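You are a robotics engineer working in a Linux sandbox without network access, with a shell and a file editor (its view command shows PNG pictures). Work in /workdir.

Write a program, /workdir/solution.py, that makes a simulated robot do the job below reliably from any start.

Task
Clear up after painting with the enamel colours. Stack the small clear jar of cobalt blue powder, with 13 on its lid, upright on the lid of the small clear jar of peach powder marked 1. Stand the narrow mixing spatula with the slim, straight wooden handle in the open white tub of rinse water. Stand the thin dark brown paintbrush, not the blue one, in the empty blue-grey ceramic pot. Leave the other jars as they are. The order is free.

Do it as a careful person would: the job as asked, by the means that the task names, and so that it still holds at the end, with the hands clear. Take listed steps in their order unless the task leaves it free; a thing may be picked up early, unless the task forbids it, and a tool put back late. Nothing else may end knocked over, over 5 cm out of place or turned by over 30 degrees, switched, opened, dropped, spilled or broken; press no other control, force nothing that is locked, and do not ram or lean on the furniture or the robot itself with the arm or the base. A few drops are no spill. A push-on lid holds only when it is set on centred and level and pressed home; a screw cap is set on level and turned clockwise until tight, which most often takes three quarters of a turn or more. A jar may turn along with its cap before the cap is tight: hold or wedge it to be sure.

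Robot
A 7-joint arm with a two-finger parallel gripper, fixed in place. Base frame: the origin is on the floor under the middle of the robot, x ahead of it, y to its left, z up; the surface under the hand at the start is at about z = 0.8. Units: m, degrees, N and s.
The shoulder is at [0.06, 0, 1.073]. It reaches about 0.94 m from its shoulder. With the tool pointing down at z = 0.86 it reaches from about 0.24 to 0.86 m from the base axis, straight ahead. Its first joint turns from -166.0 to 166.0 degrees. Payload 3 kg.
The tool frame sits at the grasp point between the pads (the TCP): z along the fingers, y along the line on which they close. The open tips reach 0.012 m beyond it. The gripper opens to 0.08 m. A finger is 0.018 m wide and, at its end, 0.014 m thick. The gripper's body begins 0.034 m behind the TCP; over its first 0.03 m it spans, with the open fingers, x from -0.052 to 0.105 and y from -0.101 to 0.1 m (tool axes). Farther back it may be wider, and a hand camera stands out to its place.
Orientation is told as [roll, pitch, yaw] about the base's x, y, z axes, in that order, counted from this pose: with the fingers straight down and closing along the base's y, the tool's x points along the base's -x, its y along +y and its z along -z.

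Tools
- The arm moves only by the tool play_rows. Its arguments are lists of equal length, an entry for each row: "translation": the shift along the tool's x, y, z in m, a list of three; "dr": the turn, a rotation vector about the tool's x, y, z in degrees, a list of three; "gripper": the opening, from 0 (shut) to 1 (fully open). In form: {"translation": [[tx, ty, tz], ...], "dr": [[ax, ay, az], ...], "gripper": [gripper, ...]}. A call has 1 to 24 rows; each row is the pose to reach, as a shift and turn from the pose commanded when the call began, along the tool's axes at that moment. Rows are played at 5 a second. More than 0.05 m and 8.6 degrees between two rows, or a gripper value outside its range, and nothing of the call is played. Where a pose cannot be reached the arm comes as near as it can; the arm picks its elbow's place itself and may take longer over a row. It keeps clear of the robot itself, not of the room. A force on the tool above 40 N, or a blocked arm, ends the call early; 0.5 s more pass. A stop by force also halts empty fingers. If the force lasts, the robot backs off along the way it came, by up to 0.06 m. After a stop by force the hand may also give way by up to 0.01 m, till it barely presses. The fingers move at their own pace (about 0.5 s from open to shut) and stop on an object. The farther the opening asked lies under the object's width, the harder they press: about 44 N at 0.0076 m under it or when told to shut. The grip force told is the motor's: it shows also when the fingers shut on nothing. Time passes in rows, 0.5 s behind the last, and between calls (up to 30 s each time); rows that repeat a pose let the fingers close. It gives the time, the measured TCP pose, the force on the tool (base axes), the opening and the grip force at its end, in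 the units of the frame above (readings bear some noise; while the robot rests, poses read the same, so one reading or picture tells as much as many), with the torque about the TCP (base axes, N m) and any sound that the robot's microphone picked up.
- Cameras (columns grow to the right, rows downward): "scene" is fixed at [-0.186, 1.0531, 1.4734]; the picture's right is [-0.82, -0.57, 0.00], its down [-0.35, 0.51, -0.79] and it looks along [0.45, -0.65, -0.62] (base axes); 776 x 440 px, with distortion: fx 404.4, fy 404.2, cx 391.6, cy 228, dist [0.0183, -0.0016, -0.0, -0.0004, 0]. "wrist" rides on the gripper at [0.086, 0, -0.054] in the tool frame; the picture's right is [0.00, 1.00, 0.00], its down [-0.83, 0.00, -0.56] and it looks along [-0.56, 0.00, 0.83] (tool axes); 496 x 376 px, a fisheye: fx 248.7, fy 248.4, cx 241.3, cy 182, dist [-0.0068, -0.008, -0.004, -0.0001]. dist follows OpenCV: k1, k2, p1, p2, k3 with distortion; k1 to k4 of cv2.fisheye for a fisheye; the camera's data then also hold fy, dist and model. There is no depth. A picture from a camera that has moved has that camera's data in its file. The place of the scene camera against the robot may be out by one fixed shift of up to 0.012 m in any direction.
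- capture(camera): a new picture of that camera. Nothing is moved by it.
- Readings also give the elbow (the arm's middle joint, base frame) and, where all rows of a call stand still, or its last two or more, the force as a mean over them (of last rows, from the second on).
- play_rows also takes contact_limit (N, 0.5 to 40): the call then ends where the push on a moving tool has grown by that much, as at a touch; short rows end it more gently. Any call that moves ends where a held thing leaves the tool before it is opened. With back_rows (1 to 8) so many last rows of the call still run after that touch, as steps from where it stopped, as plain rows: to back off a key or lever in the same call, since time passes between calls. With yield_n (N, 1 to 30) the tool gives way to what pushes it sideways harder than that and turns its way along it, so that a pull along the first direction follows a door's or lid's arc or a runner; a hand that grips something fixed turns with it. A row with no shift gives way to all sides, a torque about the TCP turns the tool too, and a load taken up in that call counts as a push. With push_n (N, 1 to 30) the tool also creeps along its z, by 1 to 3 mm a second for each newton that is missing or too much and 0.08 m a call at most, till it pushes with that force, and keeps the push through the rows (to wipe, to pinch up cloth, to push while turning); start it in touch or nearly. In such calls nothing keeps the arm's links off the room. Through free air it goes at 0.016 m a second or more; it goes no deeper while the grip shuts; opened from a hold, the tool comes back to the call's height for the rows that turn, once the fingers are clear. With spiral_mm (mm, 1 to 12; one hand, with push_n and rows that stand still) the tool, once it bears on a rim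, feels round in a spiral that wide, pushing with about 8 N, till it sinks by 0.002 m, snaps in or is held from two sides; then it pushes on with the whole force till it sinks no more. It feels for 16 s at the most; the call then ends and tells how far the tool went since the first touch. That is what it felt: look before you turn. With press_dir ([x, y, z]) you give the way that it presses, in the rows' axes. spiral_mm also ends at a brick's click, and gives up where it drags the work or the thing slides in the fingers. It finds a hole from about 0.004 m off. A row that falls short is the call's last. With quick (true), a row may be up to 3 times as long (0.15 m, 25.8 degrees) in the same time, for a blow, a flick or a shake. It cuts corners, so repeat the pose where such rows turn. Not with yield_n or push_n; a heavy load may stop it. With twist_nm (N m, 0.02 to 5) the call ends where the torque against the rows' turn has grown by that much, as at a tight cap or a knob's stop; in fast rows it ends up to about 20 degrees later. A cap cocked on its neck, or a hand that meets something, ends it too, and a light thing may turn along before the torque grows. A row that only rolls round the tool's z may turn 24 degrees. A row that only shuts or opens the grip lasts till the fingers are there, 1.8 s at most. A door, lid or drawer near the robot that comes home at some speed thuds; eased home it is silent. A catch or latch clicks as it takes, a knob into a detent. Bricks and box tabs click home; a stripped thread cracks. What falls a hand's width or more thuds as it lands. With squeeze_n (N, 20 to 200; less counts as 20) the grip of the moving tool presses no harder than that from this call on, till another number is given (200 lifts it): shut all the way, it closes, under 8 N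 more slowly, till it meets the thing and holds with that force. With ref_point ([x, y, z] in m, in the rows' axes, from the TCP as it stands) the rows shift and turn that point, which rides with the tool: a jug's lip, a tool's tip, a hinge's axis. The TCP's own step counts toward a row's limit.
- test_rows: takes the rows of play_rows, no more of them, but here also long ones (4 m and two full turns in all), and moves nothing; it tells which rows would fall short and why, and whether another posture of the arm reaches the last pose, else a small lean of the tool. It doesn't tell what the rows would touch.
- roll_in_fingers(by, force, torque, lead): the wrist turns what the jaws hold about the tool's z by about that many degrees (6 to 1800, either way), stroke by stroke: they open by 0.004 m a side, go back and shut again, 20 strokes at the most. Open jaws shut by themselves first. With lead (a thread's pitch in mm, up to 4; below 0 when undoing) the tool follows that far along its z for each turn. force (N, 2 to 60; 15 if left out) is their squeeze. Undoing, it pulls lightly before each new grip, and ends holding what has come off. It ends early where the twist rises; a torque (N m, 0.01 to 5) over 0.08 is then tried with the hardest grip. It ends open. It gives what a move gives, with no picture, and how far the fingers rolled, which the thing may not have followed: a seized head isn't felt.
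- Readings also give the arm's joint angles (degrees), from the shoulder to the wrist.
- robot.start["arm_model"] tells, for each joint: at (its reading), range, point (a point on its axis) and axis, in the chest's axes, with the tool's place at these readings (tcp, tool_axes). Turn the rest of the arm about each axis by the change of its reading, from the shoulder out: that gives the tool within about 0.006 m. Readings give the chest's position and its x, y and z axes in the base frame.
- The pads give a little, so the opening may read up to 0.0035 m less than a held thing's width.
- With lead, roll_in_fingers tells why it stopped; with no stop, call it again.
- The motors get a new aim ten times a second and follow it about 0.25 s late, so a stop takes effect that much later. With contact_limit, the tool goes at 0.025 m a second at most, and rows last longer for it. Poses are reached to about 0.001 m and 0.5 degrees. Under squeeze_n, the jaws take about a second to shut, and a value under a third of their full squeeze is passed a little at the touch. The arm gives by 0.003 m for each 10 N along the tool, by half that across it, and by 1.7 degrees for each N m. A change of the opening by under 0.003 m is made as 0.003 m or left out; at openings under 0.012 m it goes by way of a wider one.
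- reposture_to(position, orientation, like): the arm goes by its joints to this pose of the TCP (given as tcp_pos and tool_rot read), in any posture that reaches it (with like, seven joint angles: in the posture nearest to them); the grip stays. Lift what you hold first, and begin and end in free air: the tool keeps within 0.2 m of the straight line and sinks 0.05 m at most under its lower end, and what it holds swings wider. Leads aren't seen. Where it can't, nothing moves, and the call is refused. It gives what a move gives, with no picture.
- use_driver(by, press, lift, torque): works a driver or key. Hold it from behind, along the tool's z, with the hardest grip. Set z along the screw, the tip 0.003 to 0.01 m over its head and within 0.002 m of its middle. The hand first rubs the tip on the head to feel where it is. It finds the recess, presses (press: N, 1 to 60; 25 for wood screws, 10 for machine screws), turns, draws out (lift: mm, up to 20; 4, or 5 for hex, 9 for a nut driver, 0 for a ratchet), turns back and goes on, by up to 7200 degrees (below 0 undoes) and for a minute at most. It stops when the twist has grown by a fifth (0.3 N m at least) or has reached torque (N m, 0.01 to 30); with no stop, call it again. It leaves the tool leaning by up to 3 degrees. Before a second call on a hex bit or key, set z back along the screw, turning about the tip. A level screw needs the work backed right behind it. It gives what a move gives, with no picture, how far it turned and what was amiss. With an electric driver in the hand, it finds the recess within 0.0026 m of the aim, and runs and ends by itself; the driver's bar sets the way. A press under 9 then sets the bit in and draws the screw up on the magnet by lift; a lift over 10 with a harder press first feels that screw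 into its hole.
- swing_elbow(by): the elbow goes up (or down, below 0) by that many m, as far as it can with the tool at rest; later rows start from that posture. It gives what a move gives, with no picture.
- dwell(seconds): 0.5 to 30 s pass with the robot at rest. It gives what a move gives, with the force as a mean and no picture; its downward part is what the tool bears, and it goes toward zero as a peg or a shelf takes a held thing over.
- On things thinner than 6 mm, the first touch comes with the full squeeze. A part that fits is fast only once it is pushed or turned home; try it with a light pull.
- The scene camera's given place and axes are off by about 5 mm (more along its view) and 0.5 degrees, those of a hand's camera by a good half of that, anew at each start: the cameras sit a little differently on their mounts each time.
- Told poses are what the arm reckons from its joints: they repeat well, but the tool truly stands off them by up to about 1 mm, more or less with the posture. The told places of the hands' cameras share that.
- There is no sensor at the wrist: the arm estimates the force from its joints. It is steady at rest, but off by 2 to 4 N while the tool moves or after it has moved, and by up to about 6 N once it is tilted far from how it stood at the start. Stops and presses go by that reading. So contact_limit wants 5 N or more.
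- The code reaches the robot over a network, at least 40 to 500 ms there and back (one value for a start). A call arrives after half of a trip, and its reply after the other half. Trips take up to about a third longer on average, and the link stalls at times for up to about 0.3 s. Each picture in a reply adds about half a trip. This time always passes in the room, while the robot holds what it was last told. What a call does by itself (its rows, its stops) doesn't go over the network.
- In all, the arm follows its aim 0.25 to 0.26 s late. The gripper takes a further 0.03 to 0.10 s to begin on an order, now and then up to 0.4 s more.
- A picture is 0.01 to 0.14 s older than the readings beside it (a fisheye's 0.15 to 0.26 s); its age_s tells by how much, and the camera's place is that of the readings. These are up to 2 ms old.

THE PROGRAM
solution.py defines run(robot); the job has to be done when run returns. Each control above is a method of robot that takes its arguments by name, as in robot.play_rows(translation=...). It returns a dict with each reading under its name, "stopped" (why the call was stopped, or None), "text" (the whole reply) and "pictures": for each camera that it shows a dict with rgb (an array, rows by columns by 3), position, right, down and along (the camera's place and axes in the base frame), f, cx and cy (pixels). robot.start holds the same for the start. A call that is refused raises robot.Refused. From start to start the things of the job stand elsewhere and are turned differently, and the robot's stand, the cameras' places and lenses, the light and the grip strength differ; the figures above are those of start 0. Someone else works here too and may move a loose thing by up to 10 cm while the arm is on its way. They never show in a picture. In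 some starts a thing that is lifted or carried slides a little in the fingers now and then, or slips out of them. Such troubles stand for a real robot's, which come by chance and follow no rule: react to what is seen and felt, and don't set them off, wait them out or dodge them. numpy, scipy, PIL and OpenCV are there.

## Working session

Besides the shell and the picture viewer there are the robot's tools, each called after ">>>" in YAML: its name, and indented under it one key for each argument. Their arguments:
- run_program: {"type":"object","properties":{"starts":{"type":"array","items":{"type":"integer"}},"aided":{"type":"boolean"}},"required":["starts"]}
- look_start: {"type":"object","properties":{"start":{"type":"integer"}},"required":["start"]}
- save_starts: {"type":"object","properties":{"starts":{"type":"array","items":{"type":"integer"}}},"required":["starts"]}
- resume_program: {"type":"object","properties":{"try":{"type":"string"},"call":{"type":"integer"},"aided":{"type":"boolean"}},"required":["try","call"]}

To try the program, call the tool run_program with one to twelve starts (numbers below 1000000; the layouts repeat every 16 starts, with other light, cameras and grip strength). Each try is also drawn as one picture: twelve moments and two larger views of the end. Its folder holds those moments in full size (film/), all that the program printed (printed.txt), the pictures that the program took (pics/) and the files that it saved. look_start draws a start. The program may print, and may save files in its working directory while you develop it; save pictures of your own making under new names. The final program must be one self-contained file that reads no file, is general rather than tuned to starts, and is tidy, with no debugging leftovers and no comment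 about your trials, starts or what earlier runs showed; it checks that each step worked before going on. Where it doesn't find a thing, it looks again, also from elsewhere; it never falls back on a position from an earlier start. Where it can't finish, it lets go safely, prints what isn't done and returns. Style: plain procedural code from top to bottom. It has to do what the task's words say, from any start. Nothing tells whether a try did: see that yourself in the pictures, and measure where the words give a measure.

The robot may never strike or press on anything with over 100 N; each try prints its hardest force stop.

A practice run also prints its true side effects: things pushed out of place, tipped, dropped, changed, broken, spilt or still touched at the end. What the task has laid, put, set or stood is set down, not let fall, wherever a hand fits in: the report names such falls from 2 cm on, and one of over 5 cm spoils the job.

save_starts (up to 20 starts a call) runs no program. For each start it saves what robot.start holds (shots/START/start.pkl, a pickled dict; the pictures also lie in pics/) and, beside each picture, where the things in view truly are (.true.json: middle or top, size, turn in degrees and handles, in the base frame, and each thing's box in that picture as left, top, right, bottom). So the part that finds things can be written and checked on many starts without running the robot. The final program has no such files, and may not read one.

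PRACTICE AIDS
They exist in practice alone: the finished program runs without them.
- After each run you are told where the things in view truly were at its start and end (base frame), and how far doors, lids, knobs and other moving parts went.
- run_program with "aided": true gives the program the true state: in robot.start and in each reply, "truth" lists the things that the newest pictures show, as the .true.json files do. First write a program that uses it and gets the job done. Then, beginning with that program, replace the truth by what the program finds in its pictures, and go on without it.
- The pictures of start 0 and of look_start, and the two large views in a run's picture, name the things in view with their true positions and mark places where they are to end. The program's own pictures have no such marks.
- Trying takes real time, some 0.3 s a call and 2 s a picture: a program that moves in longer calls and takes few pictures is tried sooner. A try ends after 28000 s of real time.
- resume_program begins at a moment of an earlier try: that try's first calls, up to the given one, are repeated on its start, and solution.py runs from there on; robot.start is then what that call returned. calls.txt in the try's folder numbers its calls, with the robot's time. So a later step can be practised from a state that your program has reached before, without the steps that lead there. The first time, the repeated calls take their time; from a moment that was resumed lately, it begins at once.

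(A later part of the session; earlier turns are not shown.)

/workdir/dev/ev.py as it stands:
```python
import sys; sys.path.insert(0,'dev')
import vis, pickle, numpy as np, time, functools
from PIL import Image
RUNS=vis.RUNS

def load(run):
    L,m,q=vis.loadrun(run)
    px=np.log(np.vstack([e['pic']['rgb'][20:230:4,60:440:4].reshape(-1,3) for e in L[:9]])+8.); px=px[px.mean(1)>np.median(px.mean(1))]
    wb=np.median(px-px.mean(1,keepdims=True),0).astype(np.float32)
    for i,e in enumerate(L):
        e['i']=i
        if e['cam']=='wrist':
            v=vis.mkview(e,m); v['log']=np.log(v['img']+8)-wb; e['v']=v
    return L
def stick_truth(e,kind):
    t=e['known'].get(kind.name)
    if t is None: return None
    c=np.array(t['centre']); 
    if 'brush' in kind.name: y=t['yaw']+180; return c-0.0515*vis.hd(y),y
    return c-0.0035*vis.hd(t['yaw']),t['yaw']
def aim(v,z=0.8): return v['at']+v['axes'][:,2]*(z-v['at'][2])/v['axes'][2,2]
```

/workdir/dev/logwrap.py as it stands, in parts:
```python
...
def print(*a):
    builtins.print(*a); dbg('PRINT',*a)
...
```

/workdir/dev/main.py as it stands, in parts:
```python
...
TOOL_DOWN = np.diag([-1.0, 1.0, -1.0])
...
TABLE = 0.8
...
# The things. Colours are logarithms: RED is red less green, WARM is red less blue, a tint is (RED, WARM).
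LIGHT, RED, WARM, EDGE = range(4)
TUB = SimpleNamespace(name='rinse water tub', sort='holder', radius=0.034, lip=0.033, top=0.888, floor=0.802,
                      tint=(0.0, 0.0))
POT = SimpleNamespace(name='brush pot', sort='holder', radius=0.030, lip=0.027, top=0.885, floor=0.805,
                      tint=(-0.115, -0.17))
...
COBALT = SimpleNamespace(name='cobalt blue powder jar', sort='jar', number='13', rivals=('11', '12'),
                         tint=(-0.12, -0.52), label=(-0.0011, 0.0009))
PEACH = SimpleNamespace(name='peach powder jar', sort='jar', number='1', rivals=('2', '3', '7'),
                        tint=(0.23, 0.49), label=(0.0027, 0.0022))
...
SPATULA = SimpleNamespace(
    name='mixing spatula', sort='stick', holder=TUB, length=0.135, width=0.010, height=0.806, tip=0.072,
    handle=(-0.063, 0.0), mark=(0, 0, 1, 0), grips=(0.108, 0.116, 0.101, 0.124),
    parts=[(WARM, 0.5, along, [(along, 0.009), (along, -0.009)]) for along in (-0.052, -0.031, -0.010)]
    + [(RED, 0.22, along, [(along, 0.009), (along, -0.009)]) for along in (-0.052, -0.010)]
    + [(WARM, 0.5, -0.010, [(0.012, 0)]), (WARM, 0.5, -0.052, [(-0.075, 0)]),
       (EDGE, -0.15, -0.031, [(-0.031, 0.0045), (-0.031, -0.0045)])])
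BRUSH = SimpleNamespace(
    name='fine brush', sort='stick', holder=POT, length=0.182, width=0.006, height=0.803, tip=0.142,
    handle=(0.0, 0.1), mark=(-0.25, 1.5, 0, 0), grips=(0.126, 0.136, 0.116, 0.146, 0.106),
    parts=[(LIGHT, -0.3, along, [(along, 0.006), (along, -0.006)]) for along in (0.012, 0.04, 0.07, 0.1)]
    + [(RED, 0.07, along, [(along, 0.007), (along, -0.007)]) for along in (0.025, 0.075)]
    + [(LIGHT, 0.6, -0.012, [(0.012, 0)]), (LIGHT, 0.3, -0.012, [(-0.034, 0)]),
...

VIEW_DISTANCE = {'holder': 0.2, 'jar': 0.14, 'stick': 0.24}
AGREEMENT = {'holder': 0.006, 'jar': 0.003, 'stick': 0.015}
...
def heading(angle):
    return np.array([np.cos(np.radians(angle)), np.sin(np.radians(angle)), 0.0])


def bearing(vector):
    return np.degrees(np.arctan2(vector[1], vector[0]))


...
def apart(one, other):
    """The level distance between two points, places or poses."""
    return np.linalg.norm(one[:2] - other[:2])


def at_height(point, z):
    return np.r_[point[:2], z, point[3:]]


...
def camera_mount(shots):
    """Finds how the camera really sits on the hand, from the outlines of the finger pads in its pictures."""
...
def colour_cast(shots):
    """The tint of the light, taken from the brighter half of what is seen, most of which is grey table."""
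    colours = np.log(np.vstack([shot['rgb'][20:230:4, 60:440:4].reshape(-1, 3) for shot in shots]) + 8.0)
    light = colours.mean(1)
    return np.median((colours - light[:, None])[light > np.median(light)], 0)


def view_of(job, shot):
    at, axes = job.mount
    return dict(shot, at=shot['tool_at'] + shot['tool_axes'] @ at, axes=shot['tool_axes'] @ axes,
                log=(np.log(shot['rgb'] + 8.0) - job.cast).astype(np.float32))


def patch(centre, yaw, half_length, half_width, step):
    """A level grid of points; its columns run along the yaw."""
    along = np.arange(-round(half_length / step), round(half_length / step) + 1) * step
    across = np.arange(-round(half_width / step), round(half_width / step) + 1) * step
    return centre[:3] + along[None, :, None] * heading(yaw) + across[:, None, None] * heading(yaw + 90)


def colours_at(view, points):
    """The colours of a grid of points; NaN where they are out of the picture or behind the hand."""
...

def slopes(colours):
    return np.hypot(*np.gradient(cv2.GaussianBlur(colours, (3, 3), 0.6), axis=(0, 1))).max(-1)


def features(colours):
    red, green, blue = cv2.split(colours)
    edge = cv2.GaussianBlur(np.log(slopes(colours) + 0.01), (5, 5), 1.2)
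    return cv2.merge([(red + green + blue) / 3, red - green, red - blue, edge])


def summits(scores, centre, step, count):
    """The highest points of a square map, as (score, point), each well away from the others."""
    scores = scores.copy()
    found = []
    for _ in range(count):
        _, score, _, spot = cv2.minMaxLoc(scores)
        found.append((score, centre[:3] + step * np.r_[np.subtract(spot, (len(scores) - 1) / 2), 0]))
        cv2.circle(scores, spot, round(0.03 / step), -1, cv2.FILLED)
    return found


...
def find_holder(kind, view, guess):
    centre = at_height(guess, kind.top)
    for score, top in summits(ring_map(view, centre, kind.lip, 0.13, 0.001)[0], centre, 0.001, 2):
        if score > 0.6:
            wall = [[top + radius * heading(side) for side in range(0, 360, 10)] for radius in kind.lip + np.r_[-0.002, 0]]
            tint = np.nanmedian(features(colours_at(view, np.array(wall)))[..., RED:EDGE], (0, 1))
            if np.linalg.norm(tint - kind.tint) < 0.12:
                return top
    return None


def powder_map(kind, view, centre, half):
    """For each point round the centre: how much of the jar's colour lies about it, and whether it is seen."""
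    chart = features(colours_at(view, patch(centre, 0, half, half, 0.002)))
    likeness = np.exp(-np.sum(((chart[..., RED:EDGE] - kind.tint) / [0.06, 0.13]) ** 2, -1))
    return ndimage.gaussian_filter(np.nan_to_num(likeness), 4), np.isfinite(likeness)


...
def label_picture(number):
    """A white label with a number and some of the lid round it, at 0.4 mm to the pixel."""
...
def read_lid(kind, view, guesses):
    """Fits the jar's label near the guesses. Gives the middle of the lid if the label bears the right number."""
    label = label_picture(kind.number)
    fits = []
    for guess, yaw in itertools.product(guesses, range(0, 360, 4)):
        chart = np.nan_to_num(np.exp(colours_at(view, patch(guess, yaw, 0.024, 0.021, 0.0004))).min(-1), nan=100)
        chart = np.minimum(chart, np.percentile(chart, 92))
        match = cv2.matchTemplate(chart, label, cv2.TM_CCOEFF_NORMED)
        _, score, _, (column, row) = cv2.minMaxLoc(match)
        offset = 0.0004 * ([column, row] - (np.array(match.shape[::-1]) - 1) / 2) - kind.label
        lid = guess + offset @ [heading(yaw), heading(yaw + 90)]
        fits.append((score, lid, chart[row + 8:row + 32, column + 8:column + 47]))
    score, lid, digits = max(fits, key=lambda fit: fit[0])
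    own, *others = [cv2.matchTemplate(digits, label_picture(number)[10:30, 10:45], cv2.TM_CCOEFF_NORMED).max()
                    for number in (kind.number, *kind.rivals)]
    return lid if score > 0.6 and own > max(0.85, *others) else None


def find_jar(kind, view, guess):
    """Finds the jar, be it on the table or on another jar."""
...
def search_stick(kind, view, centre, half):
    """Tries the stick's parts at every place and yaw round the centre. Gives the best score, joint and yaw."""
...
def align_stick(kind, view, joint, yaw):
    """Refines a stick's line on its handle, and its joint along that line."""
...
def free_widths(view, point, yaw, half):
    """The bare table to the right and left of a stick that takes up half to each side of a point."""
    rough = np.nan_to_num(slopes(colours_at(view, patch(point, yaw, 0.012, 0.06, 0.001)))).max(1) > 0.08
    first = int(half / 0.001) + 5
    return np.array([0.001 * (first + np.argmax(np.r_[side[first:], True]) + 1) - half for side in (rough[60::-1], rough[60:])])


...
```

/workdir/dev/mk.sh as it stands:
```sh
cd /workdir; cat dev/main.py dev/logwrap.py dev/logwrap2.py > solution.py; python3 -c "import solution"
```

>>> run_program:
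  starts: [47,48,57]
  aided: true

```text
start 47: the program ran to its end; ended at 431 s after 264 calls; force stops 0; side effects: none; picture: runs/009_start47/film.png
truly, at the start (base frame, m): cobalt blue powder jar middle [0.561, 0.312, 0.809], turned -90.0 degrees; jar lid middle [0.483, 0.307, 0.815], turned -90.0 degrees; mixing spatula middle [0.318, 0.197, 0.804], turned -92.0 degrees; rinse water tub middle [0.738, -0.035, 0.844], turned 105.0 degrees; fine brush middle [0.535, 0.486, 0.803], turned -63.0 degrees; brush pot middle [0.353, 0.46, 0.842], turned -138.0 degrees; red paint pot lid middle [0.365, 0.04, 0.827], turned -90.0 degrees; leaf green paint pot lid middle [0.365, -0.016, 0.827], turned -90.0 degrees; jar lid middle [0.478, 0.116, 0.815], turned -90.0 degrees; red paint pot middle [0.365, 0.04, 0.815], turned -90.0 degrees; jar lid middle [0.491, 0.153, 0.815], turned -90.0 degrees; jar lid middle [0.527, 0.109, 0.815], turned -90.0 degrees; jar lid middle [0.481, 0.19, 0.815], turned -90.0 degrees; leaf green paint pot middle [0.365, -0.016, 0.815], turned -90.0 degrees; sky blue paint pot lid middle [0.365, -0.072, 0.827], turned -90.0 degrees; jar lid middle [0.53, 0.148, 0.815], turned -90.0 degrees
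truly, at the end (base frame, m): cobalt blue powder jar middle [0.483, 0.307, 0.829], turned -90.0 degrees; jar lid middle [0.483, 0.307, 0.815], turned -90.0 degrees; mixing spatula middle [0.742, -0.03, 0.858], turned -123.0 degrees; rinse water tub middle [0.738, -0.035, 0.844], turned 105.0 degrees; fine brush middle [0.344, 0.48, 0.883], turned 115.0 degrees; brush pot middle [0.353, 0.46, 0.842], turned -138.0 degrees; jar lid middle [0.483, 0.307, 0.834], turned -90.0 degrees; clear flux jar lid middle [0.49, 0.615, 0.839], turned -90.0 degrees; clear flux jar middle [0.49, 0.615, 0.821], turned -90.0 degrees; peach powder jar middle [0.483, 0.307, 0.809], turned -90.0 degrees; jar lid middle [0.521, 0.307, 0.815], turned -90.0 degrees; jar lid middle [0.481, 0.267, 0.815], turned -90.0 degrees; olive green powder jar middle [0.521, 0.307, 0.809], turned -90.0 degrees; yellow powder jar middle [0.481, 0.267, 0.809], turned -90.0 degrees; powder spoon middle [0.35, 0.201, 0.803], turned -86.0 degrees; eraser middle [0.565, 0.562, 0.805], turned -28.0 degrees
truly, parts that move: timer dial turns from 0 (shut) to 300 (open) degrees: 0 at the start, 0 to 0 on the way, 0 at the end; timer start key slides from 0 (shut) to 2 (open) mm: -0 at the start, -0 to -0 on the way, -0 at the end; scale power key slides from 0 (shut) to 2 (open) mm: -0 at the start, -0 to -0 on the way, -0 at the end; scale tare key slides from 0 (shut) to 2 (open) mm: -0 at the start, -0 to -0 on the way, -0 at the end; pencil tin lid turns from 0 (shut) to 110 (open) degrees: -0 at the start, -0 to -0 on the way, -0 at the end; pipette bulb slides from 0 (shut) to 3 (open) mm: -0 at the start, -0 to -0 on the way, -0 at the end
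All three steps are done and checked.

start 48: the program ran to its end; ended at 371 s after 211 calls; force stops 0; side effects: none; picture: runs/009_start48/film.png
truly, at the start (base frame, m): cobalt blue powder jar middle [0.282, 0.653, 0.809], turned -45.0 degrees; jar lid middle [0.23, 0.594, 0.815], turned -45.0 degrees; mixing spatula middle [0.191, 0.4, 0.804], turned -47.0 degrees; rinse water tub middle [0.535, 0.469, 0.844], turned -35.0 degrees; fine brush middle [0.14, 0.757, 0.803], turned -18.0 degrees; brush pot middle [0.147, 0.58, 0.842], turned -42.0 degrees; powder spoon middle [0.211, 0.425, 0.803], turned -41.0 degrees; red paint pot lid middle [0.336, 0.322, 0.827], turned -45.0 degrees; red paint pot middle [0.336, 0.322, 0.815], turned -45.0 degrees; jar lid middle [0.312, 0.51, 0.815], turned -45.0 degrees; jar lid middle [0.284, 0.537, 0.815], turned -45.0 degrees; jar lid middle [0.257, 0.565, 0.815], turned -45.0 degrees; leaf green paint pot lid middle [0.375, 0.282, 0.827], turned -45.0 degrees; jar lid middle [0.361, 0.456, 0.815], turned -45.0 degrees; jar lid middle [0.345, 0.491, 0.815], turned -45.0 degrees; red powder jar middle [0.312, 0.51, 0.809], turned -45.0 degrees
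truly, at the end (base frame, m): cobalt blue powder jar middle [0.231, 0.594, 0.829], turned -90.0 degrees; jar lid middle [0.23, 0.594, 0.815], turned -45.0 degrees; mixing spatula middle [0.534, 0.476, 0.858], turned -74.0 degrees; rinse water tub middle [0.535, 0.469, 0.844], turned -35.0 degrees; fine brush middle [0.13, 0.595, 0.883], turned 140.0 degrees; brush pot middle [0.147, 0.58, 0.842], turned -42.0 degrees; jar lid middle [0.231, 0.594, 0.834], turned -90.0 degrees; jar lid middle [0.257, 0.565, 0.815], turned -45.0 degrees; jar lid middle [0.258, 0.621, 0.815], turned -45.0 degrees; peach powder jar middle [0.23, 0.594, 0.809], turned -45.0 degrees; jar lid middle [0.284, 0.593, 0.815], turned -45.0 degrees; yellow powder jar middle [0.257, 0.565, 0.809], turned -45.0 degrees; jar lid middle [0.284, 0.537, 0.815], turned -45.0 degrees; olive green powder jar middle [0.258, 0.621, 0.809], turned -45.0 degrees; leaf green powder jar middle [0.284, 0.593, 0.809], turned -45.0 degrees; orange powder jar middle [0.284, 0.537, 0.809], turned -45.0 degrees
truly, parts that move: timer dial turns from 0 (shut) to 300 (open) degrees: 0 at the start, 0 to 0 on the way, 0 at the end; timer start key slides from 0 (shut) to 2 (open) mm: -0 at the start, -0 to -0 on the way, -0 at the end; scale power key slides from 0 (shut) to 2 (open) mm: -0 at the start, -0 to -0 on the way, -0 at the end; scale tare key slides from 0 (shut) to 2 (open) mm: -0 at the start, -0 to -0 on the way, -0 at the end
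All three steps are done and checked.

start 57: the program ran to its end; ended at 460 s after 269 calls; force stops 0; side effects: none; picture: runs/009_start57/film.png
truly, at the start (base frame, m): cobalt blue powder jar middle [0.611, 0.262, 0.809], turned -90.0 degrees; jar lid middle [0.533, 0.257, 0.815], turned -90.0 degrees; mixing spatula middle [0.368, 0.148, 0.804], turned -92.0 degrees; rinse water tub middle [0.767, -0.088, 0.844], turned 140.0 degrees; fine brush middle [0.585, 0.436, 0.803], turned -63.0 degrees; brush pot middle [0.431, 0.461, 0.842], turned 66.0 degrees; red paint pot lid middle [0.415, -0.01, 0.827], turned -90.0 degrees; jar lid middle [0.527, 0.067, 0.815], turned -90.0 degrees; jar lid middle [0.541, 0.103, 0.815], turned -90.0 degrees; jar lid middle [0.531, 0.14, 0.815], turned -90.0 degrees; jar lid middle [0.531, 0.179, 0.815], turned -90.0 degrees; red paint pot middle [0.415, -0.01, 0.815], turned -90.0 degrees; jar lid middle [0.569, 0.134, 0.815], turned -90.0 degrees; jar lid middle [0.577, 0.059, 0.815], turned -90.0 degrees; jar lid middle [0.58, 0.098, 0.815], turned -90.0 degrees; leaf green paint pot lid middle [0.415, -0.066, 0.827], turned -90.0 degrees
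truly, at the end (base frame, m): cobalt blue powder jar middle [0.533, 0.258, 0.829], turned -90.0 degrees; jar lid middle [0.533, 0.257, 0.815], turned -90.0 degrees; mixing spatula middle [0.772, -0.083, 0.858], turned -131.0 degrees; rinse water tub middle [0.767, -0.088, 0.844], turned 140.0 degrees; fine brush middle [0.423, 0.482, 0.883], turned 111.0 degrees; brush pot middle [0.431, 0.461, 0.842], turned 66.0 degrees; clear flux jar lid middle [0.54, 0.565, 0.839], turned -90.0 degrees; clear flux jar middle [0.54, 0.565, 0.821], turned -90.0 degrees; jar lid middle [0.533, 0.258, 0.834], turned -90.0 degrees; eraser middle [0.615, 0.512, 0.805], turned -28.0 degrees; steel burnisher middle [0.432, 0.649, 0.808], turned -80.0 degrees; peach powder jar middle [0.533, 0.257, 0.809], turned -90.0 degrees; jar lid middle [0.571, 0.257, 0.815], turned -90.0 degrees; blank white disc middle [0.625, 0.585, 0.801], turned -90.0 degrees; graphite box lid middle [0.678, 0.435, 0.809], turned -96.0 degrees; red enamel sifter middle [0.539, 0.688, 0.815], turned 145.0 degrees
truly, parts that move: timer dial turns from 0 (shut) to 300 (open) degrees: 0 at the start, 0 to 0 on the way, 0 at the end; timer start key slides from 0 (shut) to 2 (open) mm: -0 at the start, -0 to -0 on the way, -0 at the end; scale power key slides from 0 (shut) to 2 (open) mm: -0 at the start, -0 to -0 on the way, -0 at the end; scale tare key slides from 0 (shut) to 2 (open) mm: -0 at the start, -0 to -0 on the way, -0 at the end; pipette bulb slides from 0 (shut) to 3 (open) mm: -0 at the start, -0 to -0 on the way, -0 at the end
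All three steps are done and checked.
```

```bash
cd /workdir && python3 dev/summ.py runs/009_*
```

```text
== runs/009_start47
   FIND mixing spatula None err None 0.47 @81.6 _in:545/look_at:520/travel:495
   FIND fine brush None err None 0.51 @253.5 stand_stick:704/take_stick:627
   >> look_again ['fine brush'] False @253.5 stand_stick:704/take_stick:627
   >> take_stick ['fine brush'] None @253.5 stand_stick:704/take_stick:627
   FIND fine brush None err None 0.55 @286.7 stand_stick:704/take_stick:627
   >> look_again ['fine brush'] False @286.7 stand_stick:704/take_stick:627
   >> take_stick ['fine brush'] None @286.7 stand_stick:704/take_stick:627
   FIND fine brush None err None 0.63 @306.4 _in:545/look_at:520/travel:484
   FIND fine brush None err None 0.61 @322.0 stand_stick:704/take_stick:627
   >> look_again ['fine brush'] False @322.0 stand_stick:704/take_stick:627
   >> take_stick ['fine brush'] None @322.0 stand_stick:704/take_stick:627
   PRINT All three steps are done and checked. @430.6 rise:477
   t 430.6 cpu 88.56716727999999 scores [0.47, 0.85, 0.74, 0.85, 0.84, 0.79, 0.68, 0.79, 0.51, 0.79, 0.69, 0.65, 0.55, 0.83, 0.63, 0.73, 0.68, 0.61, 0.78, 0.65, 0.78, 0.71] ring ['0.49', '0.53'] {'brush': 2.9, 'rinse': 2.1, 'mixing': 4.1, 'peach': 1.8, 'cobalt': 2.6, 'fine': 2.5}
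== runs/009_start48
   slide mixing spatula [1.6 0.1 2.9] @127.3 and_stick:708/insert_stick:681
   FIND cobalt blue powder jar None err None  @177.9 stack_jar:816/take_jar:760
   >> look_again ['cobalt blue powder jar'] False @177.9 stack_jar:816/take_jar:760
   >> take_jar [] None @177.9 stack_jar:816/take_jar:760
   FIND cobalt blue powder jar None err None  @200.1 stack_jar:816/take_jar:760
   >> look_again ['cobalt blue powder jar'] False @200.1 stack_jar:816/take_jar:760
   >> take_jar [] None @200.1 stack_jar:816/take_jar:760
   PRINT All three steps are done and checked. @371.2 rise:477
   t 371.2 cpu 78.751647909 scores [0.79, 0.84, 0.86, 0.85, 0.77, 0.68, 0.85, 0.71] ring ['0.55', '0.74'] {'brush': 1.4, 'rinse': 2.0, 'mixing': 4.3, 'peach': 1.0, 'cobalt': 1.3, 'fine': 1.4}
== runs/009_start57
   FIND mixing spatula None err None 0.27 @85.8 _in:545/look_at:520/travel:495
   FIND mixing spatula None err None 0.33 @92.1 _in:545/look_at:520/travel:484
   FIND mixing spatula None err None 0.47 @95.6 _in:545/look_at:520/travel:484
   slide mixing spatula [0.  0.8 2.9] @133.1 and_stick:708/insert_stick:679
   FIND cobalt blue powder jar None err None  @191.3 stack_jar:816/take_jar:760
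   >> look_again ['cobalt blue powder jar'] False @191.3 stack_jar:816/take_jar:760
   >> take_jar [] None @191.3 stack_jar:816/take_jar:760
   FIND cobalt blue powder jar None err None  @213.4 stack_jar:816/take_jar:760
   >> look_again ['cobalt blue powder jar'] False @213.4 stack_jar:816/take_jar:760
   >> take_jar [] None @213.4 stack_jar:816/take_jar:760
   FIND cobalt blue powder jar None err None  @235.7 stack_jar:816/take_jar:760
   >> look_again ['cobalt blue powder jar'] False @235.7 stack_jar:816/take_jar:760
   >> take_jar [] None @235.7 stack_jar:816/take_jar:760
   FIND cobalt blue powder jar None err None  @257.9 stack_jar:816/take_jar:760
   >> look_again ['cobalt blue powder jar'] False @257.9 stack_jar:816/take_jar:760
   >> take_jar [] None @257.9 stack_jar:816/take_jar:760
   FIND cobalt blue powder jar None err None  @280.1 stack_jar:816/take_jar:760
   >> look_again ['cobalt blue powder jar'] False @280.1 stack_jar:816/take_jar:760
   >> take_jar [] None @280.1 stack_jar:816/take_jar:760
   PRINT All three steps are done and checked. @460.2 rise:477
   t 460.2 cpu 85.565844657 scores [0.27, 0.76, 0.33, 0.47, 0.81, 0.84, 0.85, 0.84, 0.67, 0.81, 0.67] ring ['0.42', '0.66'] {'brush': 1.4, 'rinse': 3.9, 'mixing': 4.2, 'peach': 1.3, 'cobalt': 1.5, 'fine': 2.1}
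```

View /workdir/runs/009_start48/film.png

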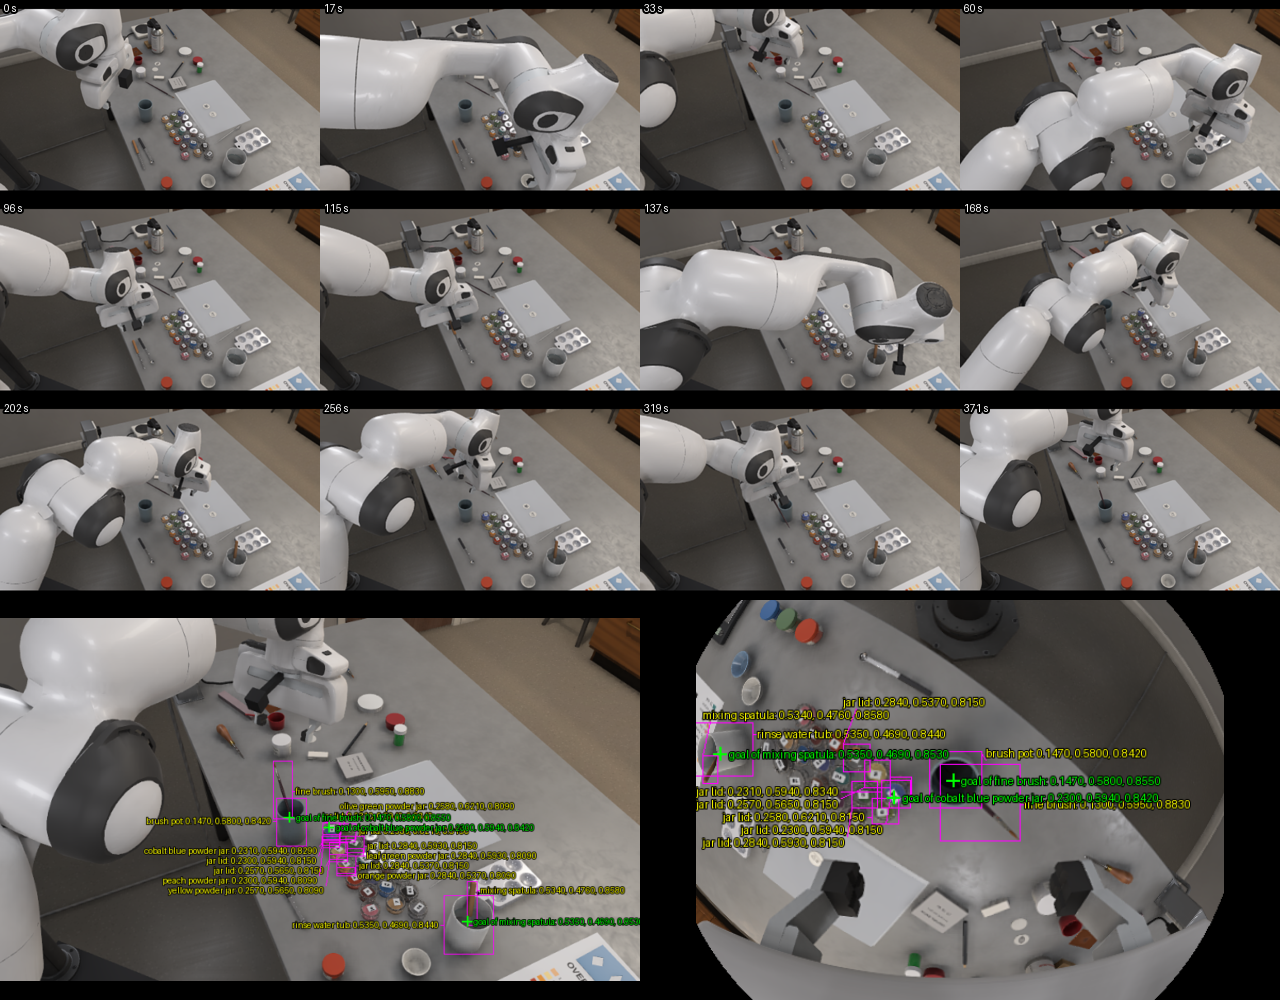

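```bash
cd /workdir && cat > dev/ev2.py <<'E'
import sys; sys.path.insert(0,'dev')
import pickle, glob, time, numpy as np
from PIL import Image, ImageDraw
import main
from main import *
KINDS={k.name:k for k in (TUB,POT,COBALT,PEACH,SPATULA,BRUSH)}
def shot_of(e):
    s=e['state']; return dict(e['pic'],tool_at=np.array(s['tcp_pos']),tool_axes=Rotation.from_euler('xyz',s['tool_rot'],degrees=True).as_matrix()@TOOL_DOWN,gap=s['finger_gap'])
def load(run):
    L=pickle.load(open(f'{run}/log.pkl','rb')); n=next(i for i,e in enumerate(L) if 'survey' not in e['tag'])
    shots=[shot_of(e) for e in L[:n]]; job=SimpleNamespace(mount=camera_mount(shots),cast=colour_cast(shots))
    for i,e in enumerate(L): e['i']=i; e['v']=view_of(job,shot_of(e))
    return L
def truth(e,kind):
    t=e['known'].get(kind.name)
    if t is None: return None
    c=np.array(t['centre'])
    if kind.sort=='stick':
        y=t.get('yaw',0)+(180 if kind is BRUSH else 0); return np.r_[c,c+heading(y)*kind.length/2]
    return at_height(c,t['foot_top_z'][1]+(0.002 if kind.sort=='jar' else 0))
def sheet(ims,cols,out='view/a.png',labels=None):
    ims=[Image.fromarray(np.clip(np.nan_to_num(i),0,255).astype(np.uint8)) for i in ims]
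    w=max(i.width for i in ims); h=max(i.height for i in ims); M=Image.new('RGB',(w*cols,h*((len(ims)+cols-1)//cols)))
    for k,i in enumerate(ims):
        if labels: ImageDraw.Draw(i).text((2,2),labels[k],fill=(255,255,0))
        M.paste(i,((k%cols)*w,(k//cols)*h))
    M.save(out)
E
cat > dev/fails.py <<'E'
from ev2 import *
ims=[];lab=[]
for run in sys.argv[1:]:
    L=pickle.load(open(f'{run}/log.pkl','rb')); n=0
    for i,e in enumerate(L):
        for name,guess,p in e.get('finds',[]):
            if p is None and n<4: ims.append(e['pic']['rgb']); lab.append(f'{run[-6:]} {i} {name}'); n+=1
sheet(ims[:12],3,labels=lab)
E
python3 dev/fails.py runs/009_*
```

```text
(no output)
```

View /workdir/view/a.png

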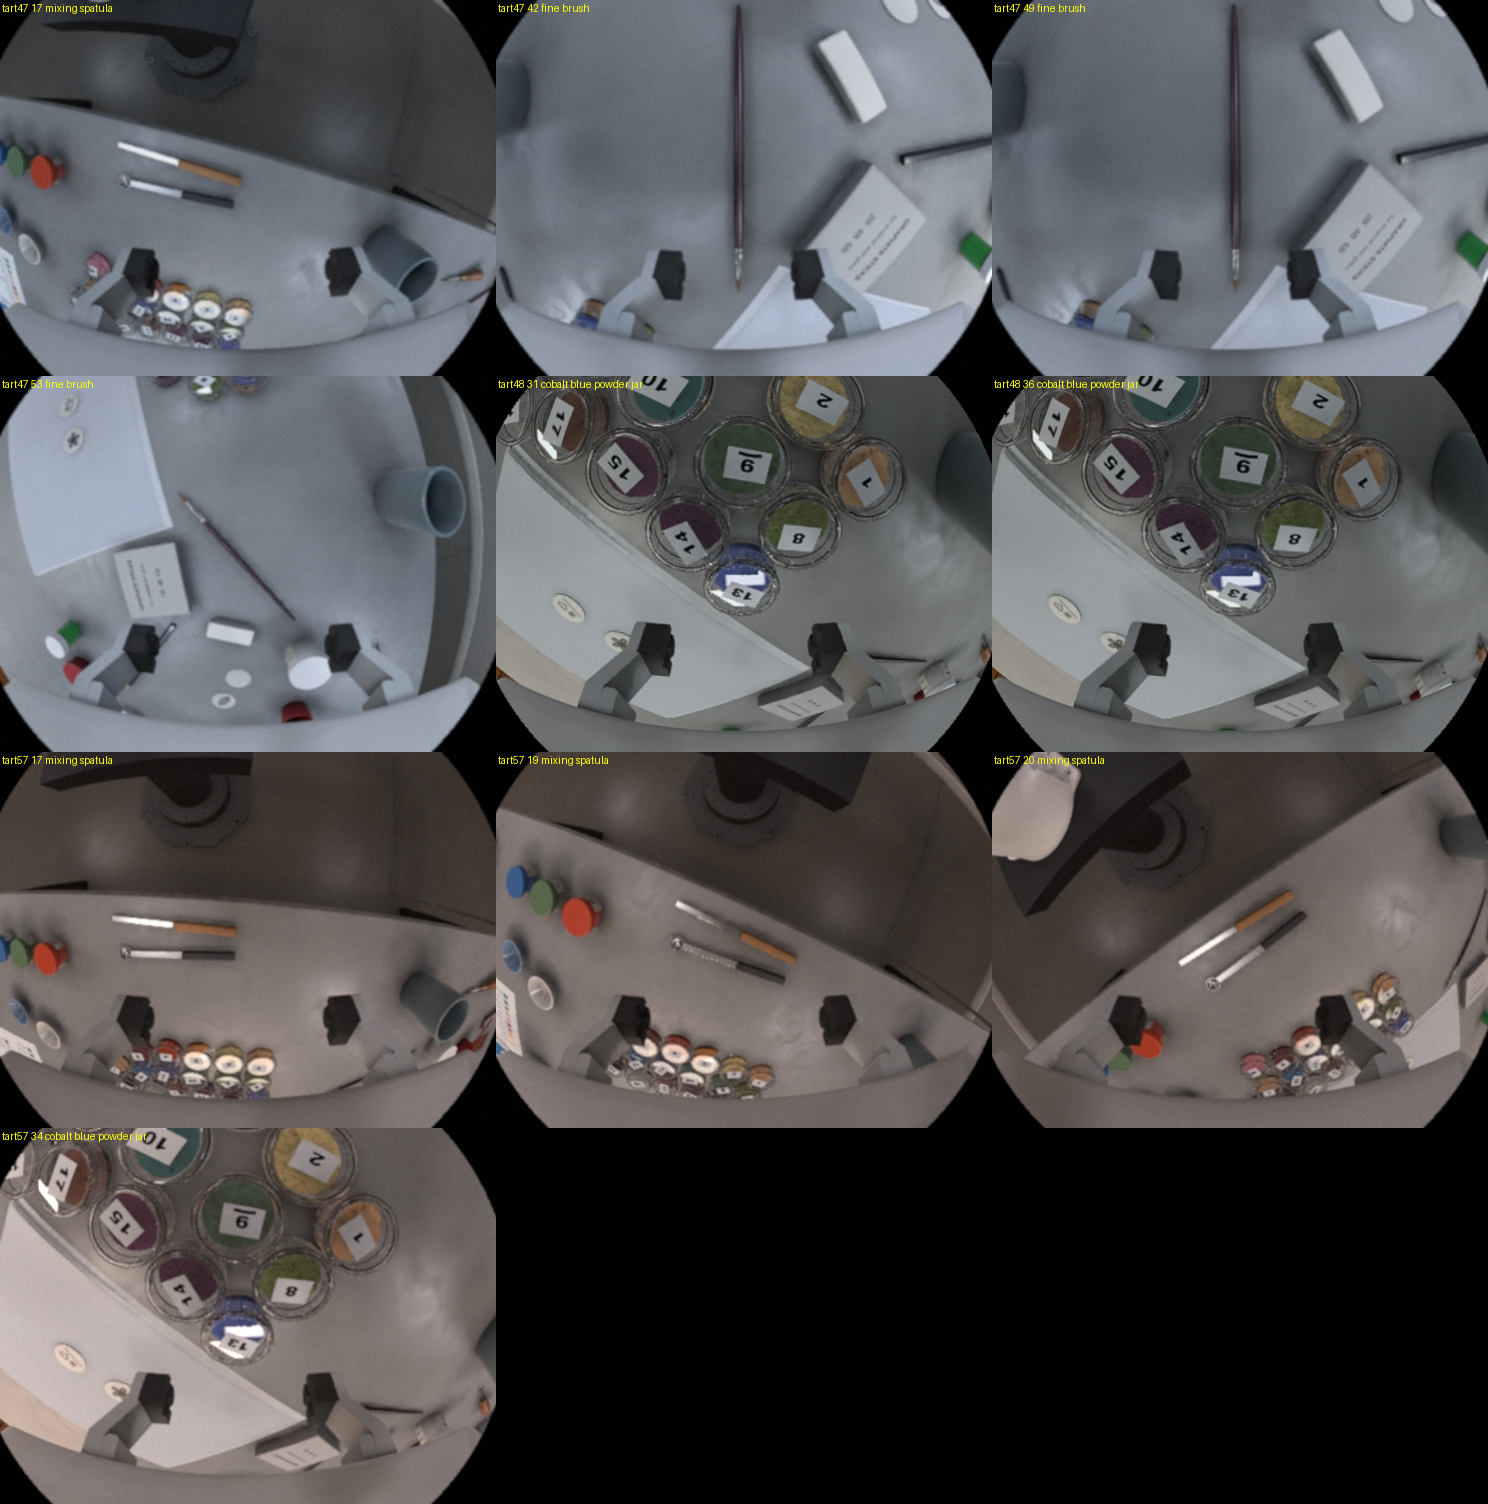

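```bash
cd /workdir && cat > dev/mkset.py <<'E'
# collects stick views (true pose) from all logs into small pickles
from ev2 import *
import ev, os
os.makedirs('dev/set',exist_ok=True)
for run in sorted(glob.glob('runs/00[789]_*')+glob.glob('runs/01[0-9]_*')):
    out='dev/set/'+run[5:]+'.pkl'
    if os.path.exists(out) or not os.path.exists(run+'/log.pkl'): continue
    old=run[5:8] in('007','008'); L=ev.load(run[5:]) if old else load(run); S=[]
    ns=next(i for i,e in enumerate(L) if 'survey' not in e['tag'])
    for e in L:
        if e['cam']!='wrist': continue
        for kind in (SPATULA,BRUSH):
            tag=None
            if e['i']<ns: tag='survey'; t=next((truth(x,kind) for x in L[ns-1:] if truth(x,kind) is not None))
            elif old:
                if e['tag'] in (kind.name+' far',kind.name+' hover'): tag=e['tag'].split()[-1]
                elif e['tag'] in ('brush pot','rinse water tub','jars far'): tag='other'
                t=truth(e,kind)
            elif any(f[0]==kind.name for f in e.get('finds',[])): tag='far' if 'close_in' in e['tag'] else ('low' if e['state']['tcp_pos'][2]<0.9 else 'hover'); t=truth(e,kind)
            if tag and t is not None and t[2]<0.84:
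                v={k:e['v'][k] for k in('at','axes','gap','f','fy','cx','cy','dist')}; v['log']=e['v']['log'].astype(np.float16)
                S.append((kind.name,tag,t,e['i'],v))
    pickle.dump(S,open(out,'wb'))
E
python3 dev/mkset.py; du -sh dev/set
cat > dev/parts.py <<'E'
from ev2 import *
np.set_printoptions(precision=2,suppress=True,linewidth=200)
R={}
for f in sorted(glob.glob('dev/set/*.pkl')):
    for name,tag,t,i,v in pickle.load(open(f,'rb')):
        if tag in('survey','other'): continue
        kind=KINDS[name]; v['log']=v['log'].astype(np.float32); yaw=bearing(t[3:]-t[:3]); j=at_height(t[3:]-kind.tip*heading(yaw),kind.height)
        j,yaw=align_stick(kind,v,j,yaw)
        F=cv2.filter2D(features(colours_at(v,patch(j,yaw,0.15,0.03,0.0015))),-1,np.outer([1,2,1],np.ones(11))/44)
        g=lambda f,a,c:F[20+round(c/0.0015),100+round(a/0.0015),f]
        sh=[min((g(f,a,0)-g(f,*o))/c for o in others) for f,c,a,others in kind.parts]
        tint=np.array([F[20,100+round(a/0.0015),1:3] for a in np.linspace(*kind.handle,6)[1:-1]])
        R.setdefault((name,tag),[]).append(sh+[*tint.mean(0),*np.ptp(tint,axis=0)])
for k,v in R.items():
    v=np.array(v); print(k,len(v)); print(' min ',np.nanmin(v,0)); print(' p10 ',np.nanpercentile(v,10,0)); print(' med ',np.nanmedian(v,0)); print(' max ',np.nanmax(v,0),'nan',np.isnan(v).sum(0)[:-4])
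E
python3 dev/parts.py
```

```text
708M	dev/set
('mixing spatula', 'far') 52
 min  [ 1.07  1.1   1.15  1.16  1.23  0.99  1.09 -0.98  0.27  0.58  0.    0.  ]
 p10  [ 1.16  1.17  1.18  1.25  1.27  1.18  1.16 -0.47  0.28  0.6   0.    0.01]
 med  [1.21 1.21 1.24 1.32 1.31 1.23 1.21 0.93 0.29 0.62 0.01 0.02]
 max  [1.3  1.27 1.27 1.39 1.37 1.36 1.31 4.76 0.3  0.64 0.02 0.05] nan [0 0 0 0 0 0 0 0]
('mixing spatula', 'hover') 28
 min  [1.14 1.17 1.21 1.24 1.28 1.22 1.16 1.43 0.29 0.62 0.   0.01]
 p10  [1.17 1.22 1.25 1.27 1.33 1.25 1.19 1.77 0.29 0.62 0.   0.01]
 med  [1.27 1.28 1.29 1.36 1.36 1.28 1.27 2.31 0.3  0.64 0.01 0.02]
 max  [1.35 1.33 1.32 1.41 1.39 1.41 1.36 4.72 0.31 0.67 0.02 0.07] nan [0 0 0 0 0 0 0 0]
('fine brush', 'far') 47
 min  [1.21 1.25 1.48 1.65 1.89 1.39 0.86 0.25 1.85 0.13 0.08 0.01 0.01]
 p10  [1.3  1.42 1.62 1.83 2.04 1.71 0.94 0.46 2.27 0.13 0.08 0.01 0.01]
 med  [1.43 1.64 1.94 2.05 2.32 2.13 1.13 0.79 2.81 0.16 0.1  0.02 0.02]
 max  [2.02 2.06 2.36 2.81 2.95 3.16 1.43 1.16 3.97 0.21 0.14 0.06 0.05] nan [0 0 0 0 0 0 0 0 0]
('fine brush', 'hover') 23
 min  [0.55 0.87 1.07 1.23 1.63 1.62 0.9  0.61 2.1  0.12 0.09 0.01 0.01]
 p10  [0.73 1.03 1.16 1.36 1.87 1.79 1.01 0.71 2.28 0.13 0.09 0.01 0.01]
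 med  [1.25 1.32 1.42 1.65 2.08 2.03 1.13 1.24 2.8  0.15 0.11 0.03 0.02]
 max  [1.66 1.76 1.82 2.12 2.72 2.54 1.35 1.91 3.31 0.18 0.14 0.07 0.05] nan [0 0 0 0 0 0 0 0 0]
('mixing spatula', 'low') 3
 min  [1.16 1.2  1.28 1.28 1.34 1.24 1.17 1.64 0.29 0.61 0.02 0.06]
 p10  [1.16 1.2  1.28 1.29 1.35 1.25 1.17 1.86 0.29 0.61 0.02 0.06]
 med  [1.17 1.22 1.29 1.29 1.36 1.28 1.17 2.72 0.29 0.62 0.02 0.07]
 max  [1.19 1.22 1.3  1.3  1.37 1.29 1.18 3.13 0.29 0.62 0.02 0.07] nan [0 0 0 0 0 0 0 0]
('fine brush', 'low') 6
 min  [0.23 1.36 1.09 1.29 1.75 1.96 0.63 0.48 2.75 0.15 0.11 0.07 0.03]
 p10  [0.24 1.38 1.13 1.31 1.75 2.   0.71 0.51 2.78 0.15 0.11 0.07 0.04]
 med  [0.29 1.45 1.33 1.35 1.87 2.18 0.82 0.86 3.03 0.16 0.11 0.08 0.05]
 max  [0.68 1.67 1.52 1.96 2.42 2.71 1.06 1.29 3.82 0.19 0.14 0.09 0.06] nan [0 0 0 0 0 0 0 0 0]
```

```bash
cd /workdir && python3 - <<'E'
s=open('dev/main.py').read()
s=s.replace("LIGHT, RED, WARM, EDGE = range(4)","LIGHT, RED, WARM, WOOD = range(4)").replace("RED:EDGE","RED:WOOD")
i=s.index("    parts=[(WARM, 0.5, along"); j=s.index("BRUSH = SimpleNamespace")
s=s[:i]+'''    parts=[(WOOD, 0.45, along, [(along, 0.009), (along, -0.009)]) for along in (-0.052, -0.038, -0.024, -0.010)]
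    + [(WARM, 0.4, along, [(along, 0.009), (along, -0.009)]) for along in (-0.052, -0.010)]
    + [(WARM, 0.4, -0.010, [(0.012, 0)]), (WARM, 0.4, -0.052, [(-0.075, 0)])])
'''+s[j:]
i=s.index("    parts=[(LIGHT, -0.3, along"); j=s.index("VIEW_DISTANCE =")
s=s[:i]+'''    parts=[(LIGHT, -0.25, along, [(along, 0.006), (along, -0.006)]) for along in (0.04, 0.07, 0.1)]
    + [(RED, 0.07, along, [(along, 0.007), (along, -0.007)]) for along in (0.012, 0.045, 0.08)]
    + [(LIGHT, 0.45, -0.012, [(0.03, 0)]), (RED, 0.08, 0.012, [(-0.012, 0)]),
       (WARM, 0.1, -0.034, [(-0.034, 0.006), (-0.034, -0.006), (-0.012, 0)])])

'''+s[j:]
i=s.index("def slopes(colours)"); j=s.index("def summits")
s=s[:i]+'''def likeness(colours, tint):
    red, green, blue = cv2.split(colours)
    return np.exp(-((red - green - tint[0]) / 0.06) ** 2 - ((red - blue - tint[1]) / 0.13) ** 2)


def features(colours):
    red, green, blue = cv2.split(colours)
    return cv2.merge([(red + green + blue) / 3, red - green, red - blue, likeness(colours, WOOD_TINT) ** 0.4])


'''+s[j:]
s=s.replace("TUB = SimpleNamespace(","WOOD_TINT = (0.28, 0.6)\nTUB = SimpleNamespace(",1)
s=s.replace('''    chart = features(colours_at(view, patch(centre, 0, half, half, 0.002)))
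    likeness = np.exp(-np.sum(((chart[..., RED:WOOD] - kind.tint) / [0.06, 0.13]) ** 2, -1))
    return ndimage.gaussian_filter(np.nan_to_num(likeness), 4), np.isfinite(likeness)''','''    powder = likeness(colours_at(view, patch(centre, 0, half, half, 0.002)), kind.tint)
    return ndimage.gaussian_filter(np.nan_to_num(powder), 4), np.isfinite(powder)''')
s=s.replace('''    rough = np.nan_to_num(slopes(colours_at(view, patch(point, yaw, 0.012, 0.06, 0.001)))).max(1) > 0.08''','''    colours = cv2.GaussianBlur(colours_at(view, patch(point, yaw, 0.012, 0.06, 0.001)), (3, 3), 0.6)
    rough = np.nan_to_num(np.hypot(*np.gradient(colours, axis=(0, 1)))).max((1, 2)) > 0.08''')
open('dev/main.py','w').write(s)
E
cat > dev/evs.py <<'E'
from ev2 import *
import multiprocessing as mp
cv2.setNumThreads(1)
np.set_printoptions(precision=2,suppress=True,linewidth=200)
def one(f):
    R=[]
    for name,tag,t,i,v in pickle.load(open(f,'rb')):
        if tag not in TAGS: continue
        kind=KINDS[name]; v['log']=v['log'].astype(np.float32); yaw=bearing(t[3:]-t[:3]); j=t[3:]-kind.tip*heading(yaw); s=v['axes'][:,2]; aim=v['at']+s*(TABLE-v['at'][2])/s[2]
        c,h={'survey':((aim+v['at'])/2,0.26),'other':(aim,0.16)}.get(tag,(t,0.1))
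        sc,q,y=search_stick(kind,v,c,h)
        good=apart(q,j)<(0.07 if kind is SPATULA else 0.015)
        R.append((f[8:-4],name,tag,good,sc,i))
    return R
TAGS=sys.argv[1].split(',')
with mp.Pool(2) as P: R=sum(P.map(one,sorted(glob.glob('dev/set/'+(sys.argv[2] if len(sys.argv)>2 else '*'))),1),[])
for name in (SPATULA.name,BRUSH.name):
    for tag in TAGS:
        r=[x for x in R if x[1]==name and x[2]==tag]; g=sorted((round(x[4],2),x[0][-2:],x[5]) for x in r if x[3]); b=sorted(((round(x[4],2),x[0][-2:],x[5]) for x in r if not x[3]),reverse=True)
        if tag=='survey': g=sorted((max([round(x[4],2) for x in r if x[3] and x[0]==run],default=0),run[-2:]) for run in set(x[0] for x in r))
        print(name,tag,'good',len(g),g[:4],g[len(g)//2:][:1],'bad',len(b),b[:4])
E
time timeout 570 python3 dev/evs.py far,hover,low,other,survey
```

```text
mixing spatula far good 52 [(0.89, '47', 17), (0.9, '35', 11), (0.9, '36', 11), (0.9, '38', 11)] [(0.92, '41', 23)] bad 0 []
mixing spatula hover good 28 [(0.91, '36', 13), (0.92, '35', 13), (0.92, '35', 15), (0.92, '38', 13)] [(0.93, '37', 13)] bad 0 []
mixing spatula low good 3 [(0.92, '47', 22), (0.92, '48', 21), (0.92, '57', 24)] [(0.92, '48', 21)] bad 0 []
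mixing spatula other good 2 [(0.88, '32', 59), (0.92, '32', 58)] [(0.92, '32', 58)] bad 48 [(0.37, '41', 58), (0.32, '41', 42), (0.32, '32', 42), (0.31, '41', 10)]
mixing spatula survey good 18 [(0.89, '47'), (0.9, '32'), (0.9, '35'), (0.9, '36')] [(0.91, '37')] bad 105 [(0.75, '44', 0), (0.73, '45', 2), (0.71, '41', 2), (0.68, '46', 2)]
fine brush far good 47 [(0.79, '47', 45), (0.8, '47', 52), (0.81, '47', 38), (0.83, '47', 60)] [(0.92, '38', 47)] bad 0 []
fine brush hover good 23 [(0.75, '47', 55), (0.8, '40', 61), (0.8, '47', 40), (0.81, '47', 47)] [(0.89, '40', 49)] bad 0 []
fine brush low good 6 [(0.79, '47', 57), (0.8, '47', 49), (0.8, '47', 64), (0.85, '47', 42)] [(0.85, '47', 42)] bad 0 []
fine brush other good 34 [(0.3, '43', 28), (0.61, '42', 45), (0.7, '46', 65), (0.73, '39', 45)] [(0.84, '42', 46)] bad 72 [(0.47, '36', 55), (0.46, '36', 43), (0.45, '34', 45), (0.44, '41', 58)]
fine brush survey good 18 [(0.65, '40'), (0.68, '42'), (0.68, '47'), (0.69, '32')] [(0.8, '34')] bad 135 [(0.48, '39', 7), (0.46, '46', 2), (0.45, '34', 0), (0.43, '45', 2)]
real	6m48.990s
user	13m1.178s
sys	0m14.036s
```

```bash
cd /workdir && python3 - <<'E'
s=open('dev/main.py').read()
s=s.replace('''        chart = np.minimum(chart, np.percentile(chart, 92))
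        match = cv2.matchTemplate(chart, label, cv2.TM_CCOEFF_NORMED)
''','''        chart = np.minimum(chart, np.percentile(np.where(chart < 240, chart, 0), 94))
        match = (cv2.matchTemplate(chart, label, cv2.TM_CCOEFF_NORMED)
                 + cv2.matchTemplate(chart[10:-10, 10:-10], label[10:-10, 10:-10], cv2.TM_CCOEFF_NORMED)) / 2
''')
s=s.replace("label_picture(number)[10:30, 10:45]","label_picture(number)[10:-10, 10:-10]")
s=s.replace("    return lid if score > 0.6","    global DBG; DBG = (score, own, own - max(others))\n    return lid if score > 0.6")
open('dev/main.py','w').write(s)
E
cat > dev/evj.py <<'E'
from ev2 import *
import ev, multiprocessing as mp
cv2.setNumThreads(1)
np.set_printoptions(precision=2,suppress=True,linewidth=200)
def one(run):
    old=run[5:8] in('007','008'); L=ev.load(run[5:]) if old else load(run); R=[]
    for e in L:
        for kind,tags in ((COBALT,('13','13 hover','13 low','stack')),(PEACH,('1','13 lifted'))):
            if old and e['tag'] in tags: tag=e['tag']
            elif not old and any(f[0]==kind.name for f in e.get('finds',[])): tag='again' if 'look_again' in e['tag'] else 'close'
            else: continue
            t=truth(e,kind); main.DBG=(0,0,0)
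            if t is None: continue
            p=find_jar(kind,e['v'],t); R.append((kind.number,tag,run[-2:],e['i'],main.DBG,None if p is None else (p-t)*1000))
    return R
with mp.Pool(2) as P: R=sum(P.map(one,sorted(glob.glob(sys.argv[1])),1),[])
for key in sorted(set(r[:2] for r in R)):
    r=[x for x in R if x[:2]==key]; ok=[x for x in r if x[5] is not None]
    print(key,len(r),'min',np.min([x[4] for x in ok],0),'med',np.median([x[4] for x in ok],0),'err',np.abs([x[5] for x in ok]).max(0),'fails',[(x[2],x[3],np.array(x[4])) for x in r if x[5] is None][:5])
E
time timeout 570 python3 dev/evj.py 'runs/00[789]_*'
```

```text
('1', '1') 30 min [0.95 0.95 0.05] med [0.96 0.96 0.07] err [1.26 0.98 0.  ] fails []
('1', '13 lifted') 15 min [0.9  0.93 0.07] med [0.92 0.96 0.09] err [1.49 1.53 0.  ] fails []
('1', 'again') 3 min [0.92 0.96 0.08] med [0.93 0.96 0.1 ] err [0.67 1.1  0.  ] fails []
('1', 'close') 20 min [0.94 0.94 0.04] med [0.95 0.96 0.06] err [1.28 1.99 0.  ] fails []
('13', '13') 30 min [0.91 0.9  0.01] med [0.93 0.93 0.03] err [1.9 1.4 0. ] fails []
('13', '13 hover') 15 min [0.8  0.91 0.02] med [0.82 0.93 0.03] err [1.39 1.89 0.  ] fails []
('13', '13 low') 15 min [0.8  0.91 0.01] med [0.85 0.92 0.03] err [1.34 2.54 0.  ] fails []
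('13', 'again') 10 min [0.68 0.92 0.02] med [0.75 0.93 0.03] err [0.7  1.75 0.  ] fails []
('13', 'close') 32 min [0.88 0.9  0.02] med [0.92 0.94 0.03] err [1.24 2.77 1.  ] fails []
('13', 'stack') 30 min [0.9  0.9  0.01] med [0.92 0.93 0.03] err [1.75 1.6  1.  ] fails []
real	0m37.810s
user	1m7.023s
sys	0m1.597s
```

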